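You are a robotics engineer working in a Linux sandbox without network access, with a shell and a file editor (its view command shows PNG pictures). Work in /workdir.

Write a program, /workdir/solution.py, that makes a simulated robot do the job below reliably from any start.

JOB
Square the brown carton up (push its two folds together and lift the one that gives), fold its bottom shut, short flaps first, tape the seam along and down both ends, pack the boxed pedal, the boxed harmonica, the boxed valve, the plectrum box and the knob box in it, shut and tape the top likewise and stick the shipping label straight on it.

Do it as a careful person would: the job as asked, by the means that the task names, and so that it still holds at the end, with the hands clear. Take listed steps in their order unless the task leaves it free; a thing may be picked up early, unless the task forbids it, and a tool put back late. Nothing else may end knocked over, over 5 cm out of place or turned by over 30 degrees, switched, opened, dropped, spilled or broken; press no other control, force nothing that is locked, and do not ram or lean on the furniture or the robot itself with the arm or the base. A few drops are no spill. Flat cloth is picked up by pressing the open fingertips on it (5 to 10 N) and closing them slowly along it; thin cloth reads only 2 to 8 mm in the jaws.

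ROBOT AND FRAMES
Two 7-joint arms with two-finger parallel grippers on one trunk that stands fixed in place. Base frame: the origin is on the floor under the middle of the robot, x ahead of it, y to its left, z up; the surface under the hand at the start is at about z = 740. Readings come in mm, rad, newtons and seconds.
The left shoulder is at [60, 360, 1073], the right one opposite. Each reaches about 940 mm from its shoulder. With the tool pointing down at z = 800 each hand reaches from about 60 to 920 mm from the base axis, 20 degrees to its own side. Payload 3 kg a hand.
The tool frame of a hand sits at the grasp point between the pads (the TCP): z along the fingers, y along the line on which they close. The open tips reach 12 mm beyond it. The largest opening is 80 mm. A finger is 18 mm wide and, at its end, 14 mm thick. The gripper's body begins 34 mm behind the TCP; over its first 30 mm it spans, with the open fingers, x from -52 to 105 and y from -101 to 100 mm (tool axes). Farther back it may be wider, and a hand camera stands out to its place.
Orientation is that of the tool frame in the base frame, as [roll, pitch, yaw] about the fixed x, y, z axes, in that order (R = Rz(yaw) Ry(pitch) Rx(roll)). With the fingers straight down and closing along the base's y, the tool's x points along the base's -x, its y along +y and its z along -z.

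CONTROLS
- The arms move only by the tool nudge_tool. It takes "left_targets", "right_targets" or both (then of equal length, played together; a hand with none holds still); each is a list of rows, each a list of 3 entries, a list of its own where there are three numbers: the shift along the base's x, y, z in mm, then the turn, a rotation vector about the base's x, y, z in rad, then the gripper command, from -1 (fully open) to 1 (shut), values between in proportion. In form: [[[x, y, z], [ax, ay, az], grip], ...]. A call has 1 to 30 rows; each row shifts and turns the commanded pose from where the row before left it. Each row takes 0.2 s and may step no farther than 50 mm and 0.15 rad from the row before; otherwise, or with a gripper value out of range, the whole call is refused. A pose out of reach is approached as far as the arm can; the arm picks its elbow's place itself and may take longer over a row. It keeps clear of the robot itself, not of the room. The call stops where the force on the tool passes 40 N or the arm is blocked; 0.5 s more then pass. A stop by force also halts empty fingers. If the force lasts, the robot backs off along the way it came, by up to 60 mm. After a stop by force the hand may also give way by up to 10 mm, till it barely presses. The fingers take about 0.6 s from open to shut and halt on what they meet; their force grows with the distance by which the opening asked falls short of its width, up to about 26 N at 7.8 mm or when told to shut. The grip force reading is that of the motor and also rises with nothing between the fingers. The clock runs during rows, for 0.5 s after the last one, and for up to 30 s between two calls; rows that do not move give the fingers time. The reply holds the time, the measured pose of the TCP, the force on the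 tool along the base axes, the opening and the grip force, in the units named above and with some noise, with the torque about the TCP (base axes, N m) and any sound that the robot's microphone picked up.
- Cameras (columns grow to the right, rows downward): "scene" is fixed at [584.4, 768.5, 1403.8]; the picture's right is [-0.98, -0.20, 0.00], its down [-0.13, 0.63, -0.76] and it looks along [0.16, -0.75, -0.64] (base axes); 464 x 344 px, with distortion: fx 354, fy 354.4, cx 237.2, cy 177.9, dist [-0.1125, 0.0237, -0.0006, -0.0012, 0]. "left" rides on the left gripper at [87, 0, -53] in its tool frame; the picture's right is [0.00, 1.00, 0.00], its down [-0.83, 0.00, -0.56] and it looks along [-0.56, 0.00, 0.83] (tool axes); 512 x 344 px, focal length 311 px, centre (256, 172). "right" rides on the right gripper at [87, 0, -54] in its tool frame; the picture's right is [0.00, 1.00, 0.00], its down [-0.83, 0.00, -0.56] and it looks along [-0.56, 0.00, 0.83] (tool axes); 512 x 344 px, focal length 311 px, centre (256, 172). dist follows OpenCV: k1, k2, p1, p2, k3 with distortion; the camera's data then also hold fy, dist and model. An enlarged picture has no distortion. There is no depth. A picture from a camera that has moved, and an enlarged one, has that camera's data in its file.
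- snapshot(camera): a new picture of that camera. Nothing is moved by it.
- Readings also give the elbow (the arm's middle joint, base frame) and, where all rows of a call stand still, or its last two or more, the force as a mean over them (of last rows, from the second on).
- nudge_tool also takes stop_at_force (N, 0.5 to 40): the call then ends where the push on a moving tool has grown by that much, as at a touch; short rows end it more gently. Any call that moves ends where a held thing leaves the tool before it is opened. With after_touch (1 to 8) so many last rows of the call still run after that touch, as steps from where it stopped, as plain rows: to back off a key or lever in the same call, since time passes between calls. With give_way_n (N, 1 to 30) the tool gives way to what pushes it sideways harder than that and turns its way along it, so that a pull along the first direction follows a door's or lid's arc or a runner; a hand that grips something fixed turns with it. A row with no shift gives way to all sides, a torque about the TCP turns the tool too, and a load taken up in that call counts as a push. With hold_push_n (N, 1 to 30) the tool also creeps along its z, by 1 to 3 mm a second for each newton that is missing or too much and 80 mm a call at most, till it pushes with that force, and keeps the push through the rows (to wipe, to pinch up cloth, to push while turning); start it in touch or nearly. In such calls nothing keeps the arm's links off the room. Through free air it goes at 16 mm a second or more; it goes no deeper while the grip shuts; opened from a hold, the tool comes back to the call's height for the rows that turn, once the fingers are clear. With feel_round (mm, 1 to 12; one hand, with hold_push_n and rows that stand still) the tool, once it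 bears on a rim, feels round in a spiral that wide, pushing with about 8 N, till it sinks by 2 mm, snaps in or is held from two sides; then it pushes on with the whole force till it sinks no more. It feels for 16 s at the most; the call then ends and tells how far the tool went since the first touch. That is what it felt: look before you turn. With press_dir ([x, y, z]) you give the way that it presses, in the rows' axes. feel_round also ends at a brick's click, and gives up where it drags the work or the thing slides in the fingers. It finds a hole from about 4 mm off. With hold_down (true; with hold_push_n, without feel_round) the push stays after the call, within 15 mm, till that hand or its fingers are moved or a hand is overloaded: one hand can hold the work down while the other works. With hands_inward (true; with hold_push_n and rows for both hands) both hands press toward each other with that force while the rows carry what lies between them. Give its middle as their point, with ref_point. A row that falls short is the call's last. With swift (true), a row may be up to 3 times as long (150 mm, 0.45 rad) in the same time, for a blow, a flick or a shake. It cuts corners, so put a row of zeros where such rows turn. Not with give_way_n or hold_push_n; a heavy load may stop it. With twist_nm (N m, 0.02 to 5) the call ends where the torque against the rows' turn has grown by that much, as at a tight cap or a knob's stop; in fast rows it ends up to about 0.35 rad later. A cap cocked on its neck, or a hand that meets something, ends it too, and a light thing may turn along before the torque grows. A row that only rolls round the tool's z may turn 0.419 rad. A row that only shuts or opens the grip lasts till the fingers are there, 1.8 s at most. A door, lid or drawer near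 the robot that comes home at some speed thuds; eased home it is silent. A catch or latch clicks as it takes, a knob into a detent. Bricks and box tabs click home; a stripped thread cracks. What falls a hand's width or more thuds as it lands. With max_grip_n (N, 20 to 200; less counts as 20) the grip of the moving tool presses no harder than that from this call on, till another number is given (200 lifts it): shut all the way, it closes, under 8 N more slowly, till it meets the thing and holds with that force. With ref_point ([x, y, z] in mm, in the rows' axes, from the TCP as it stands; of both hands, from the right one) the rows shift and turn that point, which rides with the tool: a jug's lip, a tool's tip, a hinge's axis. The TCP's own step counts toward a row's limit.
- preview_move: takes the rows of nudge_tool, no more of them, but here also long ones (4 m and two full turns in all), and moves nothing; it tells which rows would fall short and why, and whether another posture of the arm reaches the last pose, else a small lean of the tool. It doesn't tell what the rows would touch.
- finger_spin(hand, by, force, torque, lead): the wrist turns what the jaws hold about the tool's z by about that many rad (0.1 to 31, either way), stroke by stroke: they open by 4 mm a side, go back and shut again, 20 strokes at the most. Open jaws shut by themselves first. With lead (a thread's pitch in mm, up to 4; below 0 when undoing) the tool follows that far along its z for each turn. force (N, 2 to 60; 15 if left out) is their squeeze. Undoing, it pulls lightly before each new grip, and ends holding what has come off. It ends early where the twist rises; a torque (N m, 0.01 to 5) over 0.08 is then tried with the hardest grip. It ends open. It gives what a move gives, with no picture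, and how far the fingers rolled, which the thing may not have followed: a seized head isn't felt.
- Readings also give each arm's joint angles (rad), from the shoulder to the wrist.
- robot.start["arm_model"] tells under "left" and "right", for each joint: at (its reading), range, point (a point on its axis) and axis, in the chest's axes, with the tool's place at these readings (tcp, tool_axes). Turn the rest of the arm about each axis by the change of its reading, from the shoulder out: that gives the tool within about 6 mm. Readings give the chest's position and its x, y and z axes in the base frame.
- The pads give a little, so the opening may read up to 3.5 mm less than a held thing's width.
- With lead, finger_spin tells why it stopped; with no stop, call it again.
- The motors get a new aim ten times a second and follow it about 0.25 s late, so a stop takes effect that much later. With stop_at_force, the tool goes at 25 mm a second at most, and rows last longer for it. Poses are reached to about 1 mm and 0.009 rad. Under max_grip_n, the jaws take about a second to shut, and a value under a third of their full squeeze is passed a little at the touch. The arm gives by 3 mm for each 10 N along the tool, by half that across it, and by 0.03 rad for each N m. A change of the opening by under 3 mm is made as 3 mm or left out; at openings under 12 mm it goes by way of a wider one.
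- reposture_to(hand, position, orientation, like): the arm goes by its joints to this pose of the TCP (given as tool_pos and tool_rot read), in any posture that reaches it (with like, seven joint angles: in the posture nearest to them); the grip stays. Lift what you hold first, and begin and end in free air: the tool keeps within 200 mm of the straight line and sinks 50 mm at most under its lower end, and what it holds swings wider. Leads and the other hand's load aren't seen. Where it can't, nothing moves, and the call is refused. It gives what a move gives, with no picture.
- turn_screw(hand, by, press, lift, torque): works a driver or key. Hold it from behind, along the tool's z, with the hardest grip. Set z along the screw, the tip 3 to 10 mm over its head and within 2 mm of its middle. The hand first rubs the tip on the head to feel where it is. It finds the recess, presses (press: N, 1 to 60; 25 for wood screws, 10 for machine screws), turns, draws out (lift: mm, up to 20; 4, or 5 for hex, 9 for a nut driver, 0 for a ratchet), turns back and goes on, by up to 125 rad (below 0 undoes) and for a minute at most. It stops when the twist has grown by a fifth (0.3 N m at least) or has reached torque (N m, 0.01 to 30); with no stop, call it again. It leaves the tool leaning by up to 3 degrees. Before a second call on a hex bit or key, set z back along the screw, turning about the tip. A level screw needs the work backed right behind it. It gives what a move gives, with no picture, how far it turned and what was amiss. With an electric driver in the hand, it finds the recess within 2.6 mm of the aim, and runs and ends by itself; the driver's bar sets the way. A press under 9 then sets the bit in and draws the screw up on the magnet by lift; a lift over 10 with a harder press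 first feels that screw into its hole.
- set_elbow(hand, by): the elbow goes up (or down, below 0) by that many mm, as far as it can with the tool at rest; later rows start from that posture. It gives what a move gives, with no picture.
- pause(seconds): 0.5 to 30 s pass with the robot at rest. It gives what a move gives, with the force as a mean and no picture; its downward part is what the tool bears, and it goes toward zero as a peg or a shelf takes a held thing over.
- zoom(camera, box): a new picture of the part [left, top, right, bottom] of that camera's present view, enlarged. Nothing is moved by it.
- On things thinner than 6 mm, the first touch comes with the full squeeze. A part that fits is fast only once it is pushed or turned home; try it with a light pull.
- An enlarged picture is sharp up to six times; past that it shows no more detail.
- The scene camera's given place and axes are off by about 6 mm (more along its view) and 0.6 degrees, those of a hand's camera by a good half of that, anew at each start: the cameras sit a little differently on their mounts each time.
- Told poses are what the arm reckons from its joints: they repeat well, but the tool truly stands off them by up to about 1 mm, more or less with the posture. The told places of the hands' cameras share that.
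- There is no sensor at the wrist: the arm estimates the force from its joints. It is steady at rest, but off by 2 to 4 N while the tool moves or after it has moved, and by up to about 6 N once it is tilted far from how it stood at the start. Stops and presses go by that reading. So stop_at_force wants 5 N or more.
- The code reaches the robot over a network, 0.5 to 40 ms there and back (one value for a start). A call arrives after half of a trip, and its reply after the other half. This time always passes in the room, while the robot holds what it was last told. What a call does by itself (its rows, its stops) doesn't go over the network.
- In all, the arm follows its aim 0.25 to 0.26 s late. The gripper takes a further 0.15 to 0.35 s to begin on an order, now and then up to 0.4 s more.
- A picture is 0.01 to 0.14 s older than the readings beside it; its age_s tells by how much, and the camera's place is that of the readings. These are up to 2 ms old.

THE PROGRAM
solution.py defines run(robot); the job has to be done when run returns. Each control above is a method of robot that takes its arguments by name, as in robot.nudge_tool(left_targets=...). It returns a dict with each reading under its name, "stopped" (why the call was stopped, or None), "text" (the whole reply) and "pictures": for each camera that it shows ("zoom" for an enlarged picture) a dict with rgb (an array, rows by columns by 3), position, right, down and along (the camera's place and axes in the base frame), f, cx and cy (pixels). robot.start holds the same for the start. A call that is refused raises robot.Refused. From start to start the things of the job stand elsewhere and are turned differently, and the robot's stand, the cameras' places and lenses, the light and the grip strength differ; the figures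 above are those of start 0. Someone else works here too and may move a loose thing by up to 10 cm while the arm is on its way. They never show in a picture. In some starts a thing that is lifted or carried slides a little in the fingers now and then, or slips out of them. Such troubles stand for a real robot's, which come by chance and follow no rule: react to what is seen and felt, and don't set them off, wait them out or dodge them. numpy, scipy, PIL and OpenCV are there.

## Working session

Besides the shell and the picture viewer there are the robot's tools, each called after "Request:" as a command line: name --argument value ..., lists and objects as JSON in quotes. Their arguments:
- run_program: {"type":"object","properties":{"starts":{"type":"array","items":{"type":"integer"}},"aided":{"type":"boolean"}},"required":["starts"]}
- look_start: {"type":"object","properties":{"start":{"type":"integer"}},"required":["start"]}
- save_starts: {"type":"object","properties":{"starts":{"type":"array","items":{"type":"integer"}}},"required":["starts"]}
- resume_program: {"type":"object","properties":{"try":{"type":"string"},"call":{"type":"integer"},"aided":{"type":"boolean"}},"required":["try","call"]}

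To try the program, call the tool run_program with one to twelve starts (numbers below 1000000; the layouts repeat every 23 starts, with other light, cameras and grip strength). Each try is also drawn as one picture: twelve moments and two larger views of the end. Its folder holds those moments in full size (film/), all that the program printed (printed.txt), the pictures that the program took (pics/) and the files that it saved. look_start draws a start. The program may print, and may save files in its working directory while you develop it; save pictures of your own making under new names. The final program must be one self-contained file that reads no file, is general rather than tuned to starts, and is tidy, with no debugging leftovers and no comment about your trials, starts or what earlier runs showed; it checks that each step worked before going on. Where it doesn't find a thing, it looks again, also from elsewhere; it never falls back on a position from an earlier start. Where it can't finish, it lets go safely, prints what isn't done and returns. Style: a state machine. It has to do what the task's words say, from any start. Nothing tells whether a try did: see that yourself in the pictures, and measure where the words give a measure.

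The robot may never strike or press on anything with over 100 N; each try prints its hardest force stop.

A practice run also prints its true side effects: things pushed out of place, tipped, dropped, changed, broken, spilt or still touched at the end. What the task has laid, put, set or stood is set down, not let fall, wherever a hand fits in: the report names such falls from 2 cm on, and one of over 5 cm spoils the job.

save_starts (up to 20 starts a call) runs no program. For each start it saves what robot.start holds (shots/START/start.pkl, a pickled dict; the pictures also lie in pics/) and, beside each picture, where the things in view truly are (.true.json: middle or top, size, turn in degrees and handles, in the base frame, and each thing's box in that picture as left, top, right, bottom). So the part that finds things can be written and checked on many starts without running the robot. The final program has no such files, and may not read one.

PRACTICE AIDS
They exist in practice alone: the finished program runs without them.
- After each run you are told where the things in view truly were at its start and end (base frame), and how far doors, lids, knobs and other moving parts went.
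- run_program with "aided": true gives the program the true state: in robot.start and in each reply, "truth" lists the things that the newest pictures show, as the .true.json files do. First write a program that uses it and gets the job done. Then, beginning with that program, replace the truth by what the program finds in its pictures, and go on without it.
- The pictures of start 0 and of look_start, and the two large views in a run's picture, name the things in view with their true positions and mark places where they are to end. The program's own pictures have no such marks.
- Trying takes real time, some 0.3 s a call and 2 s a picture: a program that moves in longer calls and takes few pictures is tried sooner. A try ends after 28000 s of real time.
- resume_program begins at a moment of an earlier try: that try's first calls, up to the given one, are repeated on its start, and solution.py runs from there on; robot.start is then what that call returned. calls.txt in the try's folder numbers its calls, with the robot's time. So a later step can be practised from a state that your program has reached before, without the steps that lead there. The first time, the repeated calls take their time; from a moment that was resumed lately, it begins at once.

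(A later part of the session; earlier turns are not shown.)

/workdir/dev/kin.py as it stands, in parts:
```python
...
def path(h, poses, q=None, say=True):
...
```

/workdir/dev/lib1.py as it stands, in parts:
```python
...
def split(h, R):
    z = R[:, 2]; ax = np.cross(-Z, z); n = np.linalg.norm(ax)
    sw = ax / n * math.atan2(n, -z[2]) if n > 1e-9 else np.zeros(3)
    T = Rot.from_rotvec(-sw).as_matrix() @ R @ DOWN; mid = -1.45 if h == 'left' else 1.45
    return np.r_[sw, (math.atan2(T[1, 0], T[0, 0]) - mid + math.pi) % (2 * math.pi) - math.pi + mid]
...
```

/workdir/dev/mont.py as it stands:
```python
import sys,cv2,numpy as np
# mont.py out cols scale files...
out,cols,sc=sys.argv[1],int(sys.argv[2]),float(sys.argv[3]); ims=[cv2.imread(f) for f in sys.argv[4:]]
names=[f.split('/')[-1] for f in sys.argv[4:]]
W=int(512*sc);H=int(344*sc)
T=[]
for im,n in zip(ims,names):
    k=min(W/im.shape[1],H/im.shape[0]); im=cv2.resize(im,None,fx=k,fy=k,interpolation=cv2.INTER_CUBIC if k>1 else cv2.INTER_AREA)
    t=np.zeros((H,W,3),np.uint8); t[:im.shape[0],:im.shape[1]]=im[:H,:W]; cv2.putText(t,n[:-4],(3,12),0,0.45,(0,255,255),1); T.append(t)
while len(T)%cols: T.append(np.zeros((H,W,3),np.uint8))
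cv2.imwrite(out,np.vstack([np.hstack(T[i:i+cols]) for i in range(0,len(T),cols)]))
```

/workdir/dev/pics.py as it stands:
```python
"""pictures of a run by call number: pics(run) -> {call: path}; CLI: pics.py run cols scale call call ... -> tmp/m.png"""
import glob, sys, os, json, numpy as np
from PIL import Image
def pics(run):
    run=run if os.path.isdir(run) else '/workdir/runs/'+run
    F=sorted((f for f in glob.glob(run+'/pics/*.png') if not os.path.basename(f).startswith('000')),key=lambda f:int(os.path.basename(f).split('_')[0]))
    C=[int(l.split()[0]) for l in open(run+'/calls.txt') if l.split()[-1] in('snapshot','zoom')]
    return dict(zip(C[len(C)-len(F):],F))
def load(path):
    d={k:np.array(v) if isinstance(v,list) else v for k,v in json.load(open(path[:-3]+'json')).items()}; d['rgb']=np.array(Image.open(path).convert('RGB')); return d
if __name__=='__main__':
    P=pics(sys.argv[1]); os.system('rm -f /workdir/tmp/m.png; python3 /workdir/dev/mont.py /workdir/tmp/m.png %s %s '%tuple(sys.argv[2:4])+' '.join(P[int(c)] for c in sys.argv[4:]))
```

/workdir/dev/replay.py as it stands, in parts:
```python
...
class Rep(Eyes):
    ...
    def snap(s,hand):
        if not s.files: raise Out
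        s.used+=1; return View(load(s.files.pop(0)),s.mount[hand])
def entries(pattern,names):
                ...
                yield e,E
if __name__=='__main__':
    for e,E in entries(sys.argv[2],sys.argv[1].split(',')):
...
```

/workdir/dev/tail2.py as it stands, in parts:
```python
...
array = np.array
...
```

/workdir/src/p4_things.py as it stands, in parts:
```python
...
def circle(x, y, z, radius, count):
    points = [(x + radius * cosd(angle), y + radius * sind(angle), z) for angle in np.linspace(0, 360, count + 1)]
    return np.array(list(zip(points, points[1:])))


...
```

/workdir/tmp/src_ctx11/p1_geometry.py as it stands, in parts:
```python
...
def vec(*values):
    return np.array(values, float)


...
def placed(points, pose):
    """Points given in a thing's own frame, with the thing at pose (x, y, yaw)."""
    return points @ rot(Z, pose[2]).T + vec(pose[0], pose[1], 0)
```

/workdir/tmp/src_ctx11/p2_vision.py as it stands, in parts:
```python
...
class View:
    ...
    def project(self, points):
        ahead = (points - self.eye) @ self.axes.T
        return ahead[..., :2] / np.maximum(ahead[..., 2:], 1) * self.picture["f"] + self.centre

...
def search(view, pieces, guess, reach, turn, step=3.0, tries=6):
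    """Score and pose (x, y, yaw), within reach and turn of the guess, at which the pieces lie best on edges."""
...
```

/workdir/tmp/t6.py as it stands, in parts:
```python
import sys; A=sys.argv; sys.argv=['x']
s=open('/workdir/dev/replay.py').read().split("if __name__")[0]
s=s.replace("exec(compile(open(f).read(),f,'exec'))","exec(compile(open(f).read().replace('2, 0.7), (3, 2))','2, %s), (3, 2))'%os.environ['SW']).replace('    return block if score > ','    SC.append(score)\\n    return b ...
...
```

View /workdir/tmp/m1.png

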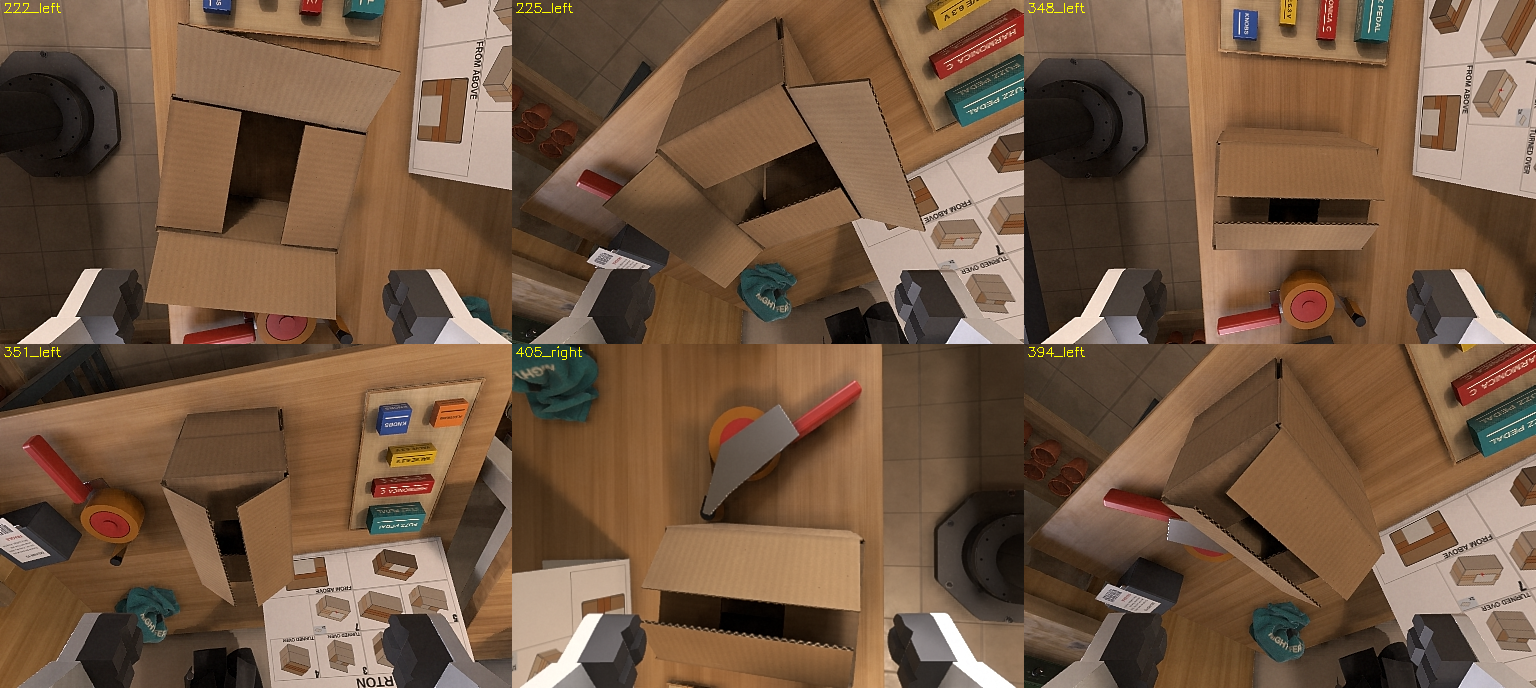

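```bash
cd /workdir; python3 dev/dry.py 4 9; grep "take_gun" -A1 runs/069_start27/log.txt | grep "see carton" | cut -c1-80; awk '($1>=306 && $1<=317) || ($1>=826 && $1<=835)|| ($1>=424 && $1<=432)' runs/069_start27/trace.txt | cut -c1-230; grep "tape:57[89]" runs/069_start27/trace.txt | cut -c1-130
```

```text
== 4 edge 510 calls 442 pics 102 t 1150 rep 10 flat [665.  76.   0.] align align shift[ 0. 24.  0.] -3,10 -17,10 15,10 -2,-12 -2,33 
    overbend overbend:282 l [547. 110. 738.] err 3/1 SW 421 j5 0.00
    overbend overbend:282 left-table 1
    tidy_gun grasp_gun:502 right-handle 3
    tape tape:578 left-gun 11
    tape tape:586 hands 17 wrist/body
    tape tape:592 r [365.  78. 983.] err 41/14 SW 325 j2 0.00
    return_gun return_gun:621 r [ 500. -420. 1080.] err 78/21 SW 458 j5 0.00
    return_gun release_gun:511 right-label feeder 3
== 9 edge 510 calls 429 pics 101 t 1127 rep 9 flat [665.  80.   0.] align align -3,10 -17,10 15,10 -2,-12 -2,33 
    overbend overbend:282 l [547. 114. 738.] err 4/2 SW 420 j5 0.00
    overbend overbend:282 left-table 1
    tape tape:578 left-gun 7
    tape tape:586 hands 17 wrist/body
    tape tape:592 r [365.  61. 909.] err 37/12 SW 335 j2 0.00
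    turn_upright tumble:316 right-roll -1
    return_gun return_gun:617 r [ 399.   56. 1053.] err 7/5 SW 308 j6 0.00
     see carton  662,32,-6.6,89,90,45,46,-2.1 err -3.7,-0.1,0.4,-0.2,1.3,-0.7,0.
     see carton  662,33,-6.3,89,90,50,51,-1.3  #270 x2
     see carton  664,34,-5.9,90,89,52,53,-1.0 err -2.7,-0.4,0.1,0.2,0.0,-0.2,0.6
     see carton  665,34,-5.6,90,89,52,53,-0.5  #385 x2
     see carton  659,39,-7.5,89,92,46,43,0.3  #785 x2
     see carton  660,40,-6.8,90,90,90,90,0.3  #867 x2
306 698s feel:563 nud r[ 798   17 1106] F[-3  0  0] o21.8 g31 q[-0.25  0.95  0.95  1.25  0.66  0.75  1.5 ] 
307 699s feel:563 nud r[ 798   17 1106] F[-2  0  5] o21.8 g31 q[-0.25  0.95  0.94  1.24  0.66  0.76  1.5 ] 
308 702s tape:584 nud r[ 730   24 1108] F[-2  1  6] o21.8 g31 q[-0.44  0.82  1.12  1.61  0.78  0.56  1.3 ] 
309 704s tape:586 nud l[605  40 964] F[ 1  1 -1] o59.8 g0 q[ 0.04  0.34  0.52  2.02 -0.41  0.67  0.72] 
310 705s tape:586 pau l[605  40 964] F[ 1  0 -1] o59.8 g0 q[ 0.04  0.34  0.52  2.02 -0.41  0.67  0.72] r[ 730   24 1108] F[-3  2  6] o21.8 g30 q[-0.44  0.82  1.12  1.61  0.78  0.56  1.3 ] 
311 710s tape:587 nud l[688  92 935] F[ 2 -2 -2] o0.0 g24 q[-0.46  0.74  0.87  1.78  0.16  0.73 -1.56] 
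312 712s tape:589 nud l[689  92 934] F[-4  0 22] o0.0 g24 q[-0.46  0.75  0.87  1.78  0.16  0.72 -1.56] 
313 718s tape:590 nud r[ 553   45 1088] F[-3  0  4] o22.4 g31 q[-0.73  1.26  1.73  2.26  0.91 -0.32  0.38] 
314 722s tape:590 nud r[ 479   52 1055] F[-1  0  4] o22.7 g31 q[-0.71  1.15  1.46  2.56 -0.16 -0.58  1.09] 
315 723s tape:590 pau l[689  92 934] F[-4 -1 22] o0.0 g24 q[-0.46  0.75  0.87  1.78  0.16  0.72 -1.57] r[ 479   52 1055] F[-1 -1  4] o22.7 g31 q[-0.71  1.15  1.46  2.56 -0.16 -0.58  1.09] 
316 725s back_off:133 nud l[690 101 994] F[ 3  0 -2] o0.0 g24 q[-0.52  0.65  0.92  1.77  0.19  0.83 -1.53] 
317 726s back_off:133 pau l[690 101 994] F[ 3  0 -2] o0.0 g24 q[-0.52  0.65  0.92  1.77  0.19  0.83 -1.54] r[ 479   52 1055] F[-2  0  6] o22.7 g31 q[-0.71  1.14  1.46  2.56 -0.16 -0.58  1.09] 
424 939s tape:586 nud l[606  39 963] F[ 2  0 -2] o60.0 g0 q[ 0.06  0.34  0.51  2.01 -0.41  0.68  0.73] 
425 940s tape:586 pau l[606  39 963] F[ 2  0 -2] o60.0 g0 q[ 0.06  0.34  0.51  2.01 -0.41  0.68  0.73] r[ 732   27 1108] F[-1  1  7] o21.8 g31 q[-0.35  0.74  0.98  1.58  0.94  0.65  1.23] 
426 945s tape:587 nud l[691  94 935] F[ 4 -1 -1] o0.0 g24 q[-0.46  0.75  0.87  1.77  0.17  0.74 -1.56] 
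427 947s tape:589 nud l[691  94 933] F[-1  0 21] o0.0 g25 q[-0.46  0.75  0.86  1.78  0.17  0.74 -1.57] 
428 954s tape:590 nud r[ 556   44 1090] F[-2  0  4] o22.1 g31 q[-0.77  0.74  1.58  2.12  1.79  0.17 -0.16] 
429 959s tape:590 nud r[ 414   58 1028] F[-3  0  2] o22.4 g31 q[-0.98  0.34  1.73  2.53  2.57  0.72 -1.13] 
430 965s tape:592 nud r[367  64 983] F[-2  0 -3] o21.8 g31 q[-0.78  0.11  1.61  2.67  2.73  1.02 -1.28] 
431 966s feel:559 nud r[370  63 983] F[-3  0 -3] o21.8 g31 q[-0.74  0.14  1.56  2.66  2.72  1.01 -1.3 ] 
432 967s feel:560 nud r[370  63 983] F[-3  0 -4] o21.8 g32 q[-0.75  0.14  1.56  2.66  2.72  1.01 -1.3 ] 
826 1748s tape:584 nud r[ 727   29 1032] F[-1  0  7] o21.8 g32 q[-0.48  1.05  1.22  1.67  0.57  0.39  1.29] 
827 1750s tape:586 nud l[601  46 892] F[0 0 0] o60.0 g0 q[ 0.28  0.42  0.25  2.07 -0.37  0.5   0.68] 
828 1752s tape:586 pau l[601  47 892] F[0 0 0] o60.0 g0 q[ 0.28  0.42  0.25  2.07 -0.37  0.5   0.68] r[ 728   29 1032] F[-1  0  8] o21.8 g31 q[-0.48  1.05  1.22  1.67  0.57  0.39  1.29] 
829 1756s tape:587 nud l[687  98 861] F[ 2  0 -2] o0.0 g22 q[-0.44  0.89  0.84  1.78  0.08  0.66 -1.6 ] 
830 1758s tape:589 nud l[687  98 860] F[-5  1 21] o0.0 g22 q[-0.44  0.9   0.83  1.77  0.08  0.65 -1.6 ] 
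831 1765s tape:590 nud r[ 553   53 1014] F[-2  0  2] o22.2 g31 q[-0.68  1.39  1.54  2.33  0.39 -0.39  0.7 ] 
832 1767s tape:590 nud r[504  59 994] F[-1  0  4] o22.4 g31 q[-0.64  1.36  1.38  2.47 -0.08 -0.58  0.91] 
833 1769s tape:590 pau l[687  98 860] F[-5  1 23] o0.0 g22 q[-0.44  0.9   0.83  1.77  0.07  0.65 -1.6 ] r[504  59 994] F[-1  0  4] o22.4 g31 q[-0.64  1.37  1.38  2.47 -0.08 -0.58  0.91] 
834 1770s back_off:133 nud l[688 107 921] F[ 3  0 -2] o0.0 g22 q[-0.51  0.79  0.9   1.79  0.11  0.74 -1.58] 
835 1772s back_off:133 pau l[688 107 920] F[ 3  0 -2] o0.0 g22 q[-0.51  0.79  0.9   1.79  0.11  0.74 -1.58] r[504  59 994] F[-3  1  5] o22.4 g31 q[-0.64  1.36  1.38  2.47 -0.08 -0.58  0.91] 
246 584s tape:578 nud r[ 705 -112  939] F[ 0 -1 -4] o21.8 g31 q[-0.39  0.67  0.76  1.78  0.22  0.71  0.8 ] stopped in row 12 (left
289 674s tape:578 nud r[ 809   14 1024] F[-3  0 -4] o21.8 g32 q[-0.25  1.08  0.96  1.26  0.65  0.64  1.21] 
361 820s tape:578 nud r[ 705 -113  936] F[-1 -2 -5] o21.8 g31 q[-0.27  0.62  0.63  1.77  0.34  0.73  0.71] stopped in row 12 (left
404 910s tape:578 nud r[ 812   19 1024] F[-1  0 -4] o21.8 g31 q[-0.18  1.04  0.84  1.21  0.78  0.71  1.17] 
804 1717s tape:578 nud r[805  19 950] F[-2  1 -4] o21.8 g31 q[-0.29  1.27  1.07  1.29  0.48  0.53  1.18] 
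887 1884s tape:578 nud r[807  20 950] F[-2  1 -4] o21.8 g30 q[-0.14  1.11  0.79  1.23  0.89  0.66  1.01] 
```

```bash
cd /workdir; sed -n '/take_gun/,$p' runs/069_start37/log.txt | grep -A3 "SETBACK.*left the\|tidy_gun$" | grep -v "^--" | cut -c1-120 | head -50; grep -B2 "left the tool" runs/069_start37/trace.txt runs/069_start36/trace.txt -h | cut -c1-190
```

```text
SETBACK [211] tape: stopped in row 12 (right hand): the held thing left the tool; the commanded pose is now the measured
[215] 523s check_tape
     see carton  660,-15,-4.4,90,88,51,51,-1.6  #218 x2
[221] 531s tidy_gun
     see gun  705,-179,-1.5  #225 x1
[238] 573s tidy_gun
     see gun  741,-271,0.1  #241 x1
[241] 578s take_gun
     see carton  660,-15,-4.5,90,91,52,51,-1.7  #245 x2
SETBACK [265] tape: stopped in row 5 (right hand): the held thing left the tool; the commanded pose is now the measured 
[270] 637s check_tape
     see carton  658,-15,-4.2,90,88,52,52,-1.5  #273 x2
[276] 644s tidy_gun
     see gun  741,-269,-1.1  #280 x1
[280] 654s take_gun
     see carton  658,-14,-4.2,80,90,52,52,-1.3 err -1.9,0.1,0.8,-10,1.4,0.1,0.6,0.2 BAD #284 x2
SETBACK [356] return_gun: stopped in row 9 (right hand): the held thing left the tool; the commanded pose is now the mea
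[358] 813s check_tape
     see carton  660,-15,-3.4,90,90,90,90,-1.2  #361 x2
     see tape_cover  1.0,1.0,1.0  #367 x2
[370] 836s tidy_gun
     see gun  FAIL BAD #374 x4
SETBACK [383] tidy_gun: the tape gun is not to be seen lying on the table
[384] 856s tidy_gun
     see gun  FAIL BAD #387 x4
SETBACK [396] tidy_gun: the tape gun is not to be seen lying on the table
[397] 872s tidy_gun
     see gun  FAIL BAD #400 x4
SETBACK [409] tidy_gun: the tape gun is not to be seen lying on the table
[410] 888s tidy_gun
     see gun  FAIL BAD #413 x4
SETBACK [422] tidy_gun: the tape gun is not to be seen lying on the table
[423] 904s tidy_gun
     see gun  FAIL BAD #426 x4
SETBACK [435] tidy_gun: the tape gun is not to be seen lying on the table
[436] 921s tidy_gun
     see gun  FAIL BAD #439 x4
SETBACK [448] tidy_gun: the tape gun is not to be seen lying on the table
[449] 937s tidy_gun
     see gun  FAIL BAD #452 x4
SETBACK [461] tidy_gun: the tape gun is not to be seen lying on the table
[462] 953s tidy_gun
     see gun  FAIL BAD #465 x4
SETBACK [474] tidy_gun: the tape gun is not to be seen lying on the table
[475] 972s turn_upright
[769] 1578s tidy_gun
     see gun  FAIL BAD #772 x4
SETBACK [781] tidy_gun: the tape gun is not to be seen lying on the table
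[782] 1596s tidy_gun
     see gun  FAIL BAD #785 x4
209 509s tape:573 nud l[604 -11 933] F[-1  0 12] o59.2 g0 q[ 0.11  0.48  0.54  1.91 -0.54  0.7   0.89] 
210 511s tape:574 nud l[604 -12 933] F[-7  2 23] o59.2 g0 q[ 0.12  0.48  0.54  1.9  -0.54  0.7   0.89] 
211 514s tape:578 nud r[ 702 -192  949] F[ 0  1 -1] o0.0 g35 q[-0.18  0.51  0.35  1.78  0.63  0.93  0.46] stopped in row 12 (right hand): the held thing left the tool; the commanded pose is 
--
263 624s tape:573 nud l[600 -11 934] F[ 2  1 14] o59.2 g0 q[ 0.35  0.42  0.28  1.94 -0.37  0.63  0.79] 
264 626s tape:574 nud l[600 -12 933] F[-4  2 22] o59.2 g0 q[ 0.35  0.42  0.28  1.94 -0.37  0.64  0.79] 
265 627s tape:578 nud r[ 672 -278  846] F[ 0  0 -2] o0.0 g35 q[-0.37  0.54  0.47  2.11 -0.52  0.34  0.58] stopped in row 5 (right hand): the held thing left the tool; the commanded pose is n
--
354 801s tape:603 rep l[ 500  420 1080] F[0 1 2] o79.4 g0 q[-0.06 -0.32 -0.08  2.39 -0.03  1.07 -0.11] r[350   7 996] F[-1  0 -7] o22.0 g45 q[-1.27  0.47  1.98  2.73  2.46  0.62 -0.75] 
355 802s tape:604 nud r[ 398    4 1122] F[-2  1 -6] o22.0 g45 q[-1.25  0.79  2.12  2.49  2.26  0.1  -0.46] 
356 805s return_gun:617 nud r[ 689 -198 1139] F[ 0  0 -1] o0.0 g35 q[-1.1   0.62  1.32  1.9   0.84  0.92  1.09] stopped in row 9 (right hand): the held thing left the tool; the commanded pos
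--
90 205s grasp_gun:500 nud r[ 736 -350  769] F[-2  2 -1] o49.6 g0 q[ 0.21  0.78 -0.21  1.84 -0.55  0.28  0.56] 
91 207s grasp_gun:501 nud r[ 736 -350  769] F[0 1 1] o28.7 g4 q[ 0.21  0.78 -0.21  1.85 -0.54  0.28  0.56] 
92 209s grasp_gun:502 nud r[ 749 -350  769] F[0 3 0] o28.1 g1 q[ 0.19  0.81 -0.19  1.79 -0.53  0.31  0.54] stopped in row 7 (right hand): the held thing left the tool; the commanded pose is 
```

```bash
cd /workdir; python3 dev/pics.py 069_start37 3 1 225 361 374 377 380 383; python3 - <<'E'
import re,glob,sys,numpy as np
sys.path.insert(0,'dev'); import kin
for r in sorted(glob.glob('runs/069_start*')):
    L=open(r+'/trace.txt').read().split('\n')
    for i,l in enumerate(L):
        if 'tape:584' in l:
            o=[]
            for m in [l]+[x for x in L[i:i+9] if 'tape:590 nud' in x or 'tape:592' in x]:
                q=np.array(re.search(r'q\[(.*?)\]',m)[1].split(),float); p,R,ax,pt=kin.fk('right',q); 
                u=(pt[4]-pt[0]); u/=np.linalg.norm(u); e=pt[3]-pt[0]; e-=u*(e@u); up=np.array([0,0,1.])-u*u[2]; up/=np.linalg.norm(up); sw=np.degrees(np.arctan2(e@np.cross(u,up),e@up))
                o.append('sw%3.0f ez%4.0f q2 %5.2f q5 %4.2f q6 %5.2f'%(sw,pt[3][2],q[1],q[4],q[5]))
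            h=[x for x in L[i:i+9] if 'tape:589' in x][0]
            print(r[9:],re.search(r'r\[(.*?)\]',l)[1],re.search(r'l\[(.*?)\]',h)[1][-4:],' | '.join(o))
E
```

```text
start23  745  -22 1105  933 sw 32 ez1281 q2  0.71 q5 0.96 q6  0.75 | sw 29 ez1352 q2  0.48 q5 1.71 q6  0.47 | sw 21 ez1375 q2  0.38 q5 2.40 q6  0.72 | sw 12 ez1386 q2  0.22 q5 2.55 q6  1.01
start23  733  -24 1030  859 sw 27 ez1277 q2  0.70 q5 1.18 q6  0.73 | sw 18 ez1358 q2  0.35 q5 1.97 q6  0.66 | sw 10 ez1376 q2  0.20 q5 2.52 q6  1.00 | sw 20 ez1347 q2  0.40 q5 2.59 q6  1.15
start24  728  -33 1104  934 sw 24 ez1307 q2  0.58 q5 1.14 q6  0.78 | sw  0 ez1389 q2 -0.00 q5 1.95 q6  0.85 | sw-22 ez1375 q2 -0.42 q5 2.57 q6  1.13 | sw-22 ez1371 q2 -0.40 q5 2.80 q6  1.25
start24  728  -31 1030  860 sw 24 ez1282 q2  0.67 q5 1.19 q6  0.80 | sw 13 ez1367 q2  0.26 q5 1.94 q6  0.77 | sw  5 ez1383 q2  0.10 q5 2.46 q6  1.07 | sw 16 ez1356 q2  0.34 q5 2.53 q6  1.19
start27  730   24 1108  934 sw 42 ez1262 q2  0.82 q5 0.78 q6  0.56 | sw 75 ez1182 q2  1.26 q5 0.91 q6 -0.32 | sw 65 ez1194 q2  1.15 q5 -0.16 q6 -0.58
start27  732   26 1108  933 sw 35 ez1275 q2  0.74 q5 0.94 q6  0.65 | sw 45 ez1307 q2  0.74 q5 1.79 q6  0.17 | sw 20 ez1375 q2  0.34 q5 2.57 q6  0.72 | sw  6 ez1387 q2  0.11 q5 2.73 q6  1.02
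start27  727   29 1032  860 sw 55 ez1206 q2  1.05 q5 0.57 q6  0.39 | sw 80 ez1127 q2  1.39 q5 0.39 q6 -0.39 | sw 76 ez1124 q2  1.36 q5 -0.08 q6 -0.58
start27  728   32 1032  860 sw 37 ez1250 q2  0.83 q5 1.05 q6  0.58 | sw 44 ez1286 q2  0.78 q5 2.03 q6  0.28 | sw 26 ez1338 q2  0.49 q5 2.61 q6  0.85 | sw 29 ez1315 q2  0.58 q5 2.67 q6  1.06
start29  730  -39 1104  934 sw 10 ez1320 q2  0.47 q5 1.36 q6  0.96 | sw  0 ez1389 q2 -0.00 q5 1.94 q6  0.86 | sw -7 ez1396 q2 -0.21 q5 2.50 q6  1.00 | sw -5 ez1395 q2 -0.13 q5 2.68 q6  1.14
start29  730  -36 1031  860 sw 29 ez1274 q2  0.72 q5 1.11 q6  0.75 | sw 22 ez1353 q2  0.40 q5 1.88 q6  0.65 | sw 13 ez1375 q2  0.24 q5 2.41 q6  1.00 | sw 23 ez1341 q2  0.45 q5 2.47 q6  1.12
start30  726  -20 1106  926 sw 22 ez1304 q2  0.58 q5 1.15 q6  0.86 | sw  1 ez1388 q2  0.02 q5 1.88 q6  0.87 | sw-17 ez1385 q2 -0.34 q5 2.45 q6  1.14 | sw-13 ez1387 q2 -0.26 q5 2.64 q6  1.24
start33  722  -23 1105  934 sw 29 ez1300 q2  0.63 q5 1.06 q6  0.73 | sw 12 ez1384 q2  0.20 q5 1.88 q6  0.67 | sw 18 ez1384 q2  0.34 q5 2.50 q6  0.75 | sw 10 ez1391 q2  0.20 q5 2.66 q6  1.03
start33  725  -19 1031  859 sw 30 ez1272 q2  0.73 q5 1.11 q6  0.71 | sw 25 ez1347 q2  0.45 q5 1.92 q6  0.58 | sw 15 ez1371 q2  0.28 q5 2.48 q6  0.96 | sw 22 ez1342 q2  0.44 q5 2.54 q6  1.13
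start35  724  -85 1105  933 sw 28 ez1309 q2  0.59 q5 1.06 q6  0.83 | sw-15 ez1385 q2 -0.26 q5 1.94 q6  1.16 | sw-33 ez1349 q2 -0.63 q5 2.48 q6  1.35 | sw-24 ez1371 q2 -0.46 q5 2.65 q6  1.37
start35  726 -101 1030  859 sw 32 ez1265 q2  0.76 q5 0.89 q6  0.97 | sw 22 ez1358 q2  0.39 q5 1.47 q6  0.86 | sw 23 ez1365 q2  0.40 q5 1.81 q6  0.95 | sw 27 ez1342 q2  0.48 q5 1.84 q6  1.04
start36  744  -40 1104  934 sw 22 ez1301 q2  0.59 q5 1.15 q6  0.84 | sw  2 ez1386 q2  0.05 q5 1.90 q6  0.83 | sw-14 ez1388 q2 -0.28 q5 2.49 q6  1.08 | sw-10 ez1389 q2 -0.20 q5 2.68 q6  1.20
start36  730  -37 1030  859 sw 32 ez1268 q2  0.75 q5 1.05 q6  0.76 | sw 28 ez1341 q2  0.50 q5 1.79 q6  0.58 | sw 20 ez1365 q2  0.35 q5 2.35 q6  0.93 | sw 24 ez1342 q2  0.45 q5 2.41 q6  1.09
start37  728  -20 1104  934 sw 25 ez1299 q2  0.61 q5 1.11 q6  0.83 | sw  2 ez1388 q2  0.03 q5 1.89 q6  0.86 | sw-20 ez1380 q2 -0.38 q5 2.50 q6  1.16 | sw-18 ez1380 q2 -0.33 q5 2.69 q6  1.27
start39  729  -75 1105  933 sw 12 ez1324 q2  0.46 q5 1.30 q6  0.98 | sw -2 ez1392 q2 -0.05 q5 1.87 q6  0.95 | sw-11 ez1394 q2 -0.30 q5 2.41 q6  1.11 | sw -9 ez1394 q2 -0.22 q5 2.59 q6  1.24
start39  728  -78 1031  859 sw 16 ez1300 q2  0.57 q5 1.31 q6  0.94 | sw  4 ez1379 q2  0.12 q5 1.93 q6  0.92 | sw  0 ez1389 q2 -0.00 q5 2.42 q6  1.15 | sw  8 ez1372 q2  0.19 q5 2.50 q6  1.29
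start42  750  -30 1106  934 sw 32 ez1280 q2  0.71 q5 0.96 q6  0.75 | sw 26 ez1356 q2  0.44 q5 1.73 q6  0.50 | sw 20 ez1377 q2  0.36 q5 2.41 q6  0.74 | sw 10 ez1388 q2  0.18 q5 2.56 q6  1.03
start42  732  -26 1031  859 sw 29 ez1273 q2  0.72 q5 1.12 q6  0.75 | sw 22 ez1351 q2  0.41 q5 1.91 q6  0.62 | sw 12 ez1376 q2  0.22 q5 2.46 q6  0.98 | sw 21 ez1346 q2  0.41 q5 2.53 q6  1.13
start44  727  -83 1105  933 sw 11 ez1327 q2  0.44 q5 1.31 q6  1.01 | sw -2 ez1393 q2 -0.07 q5 1.88 q6  0.96 | sw-12 ez1393 q2 -0.33 q5 2.39 q6  1.11 | sw -9 ez1394 q2 -0.25 q5 2.59 q6  1.24
start44  726  -83 1031  859 sw 14 ez1299 q2  0.57 q5 1.29 q6  1.02 | sw  4 ez1380 q2  0.11 q5 1.85 q6  0.98 | sw -1 ez1391 q2 -0.03 q5 2.29 q6  1.20 | sw  5 ez1377 q2  0.14 q5 2.37 q6  1.34
```

View /workdir/tmp/m.png

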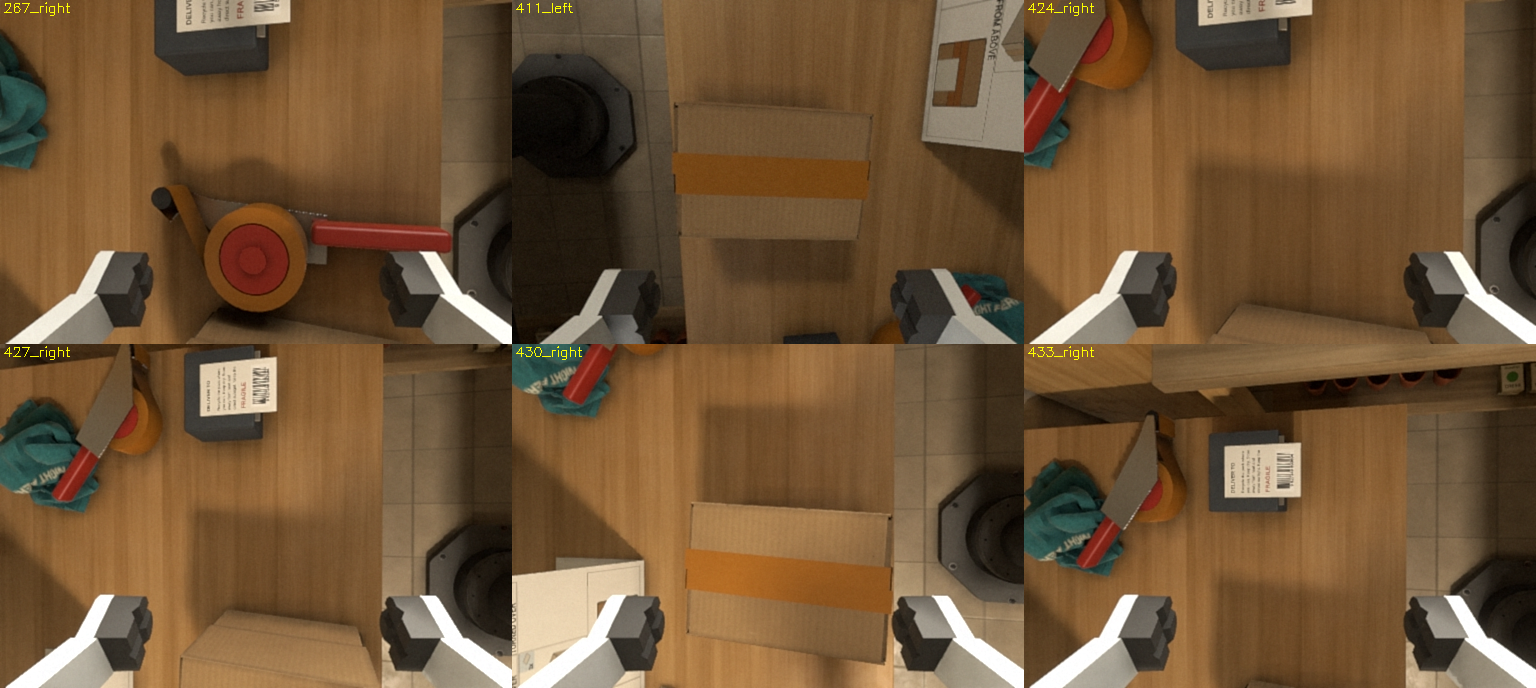

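```bash
cd /workdir; cat > tmp/g1.py <<'E'
import sys; sys.argv=['x']
exec(open('/workdir/dev/replay.py').read().split("if __name__")[0])
from PIL import Image
def ortho(v,z,cx,cy,yaw,flip,s=3):
    xs=np.arange(-210,140,1/s); ys=np.arange(80,-95,-1/s)
    G=np.stack(np.meshgrid(xs,ys),-1); P=np.concatenate([G*[1,flip],np.full(G.shape[:2]+(1,),z)],-1)
    px=v.project(placed(P,(cx,cy,yaw))).astype(np.float32)
    im=cv2.remap(v.picture['rgb'],px,None,cv2.INTER_CUBIC); im=np.clip(im*1.6,0,255).astype(np.uint8)
    for x in range(-200,140,20): cv2.line(im,(int((x+210)*s),0),(int((x+210)*s),8),(255,255,255)); cv2.putText(im,str(x),(int((x+210)*s)-12,22),0,.35,(255,255,0))
    for y in range(-80,81,20): cv2.line(im,(0,int((80-y)*s)),(8,int((80-y)*s)),(255,255,255)); cv2.putText(im,str(y),(10,int((80-y)*s)+4),0,.35,(255,255,0))
    cv2.circle(im,(210*s,80*s),55*s,(0,255,0))
    return im
out=[]
for e,E in entries('069_start30',['gun']):
    if e['call']==350:
        v=E.snap('right'); print(e['truth'],v.eye)
        c=placed(vec(35,-11,0),(685,-266,33)); out.append(ortho(v,792,c[0],c[1],33,-1))
    if e['call']==323:
        v=E.snap('right'); t=e['truth']; out.append(ortho(v,743,t[0],t[1],t[2],1))
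Image.fromarray(np.vstack(out)).save('/workdir/tmp/m.png')
E
python3 tmp/g1.py; grep -h "red tape gun" -r shots/0/pics/*.true.json | head -0; python3 -c "
import pickle;L=pickle.load(open('dev/layouts.pkl','rb'));print(dict(L[0])['red tape gun'])"
```

```text
[ 708.4 -237.7   33. ] [ 616.9 -320.3 1099.9]
{'name': 'red tape gun', 'centre': [770.0, -290.0, 769.0], 'size': [307.0, 125.0, 58.0], 'yaw': 0.0, 'tilt': 0, 'foot_top_z': [740.0, 798.0], 'handles': [[676.0, -307.0, 769.0]]}
```

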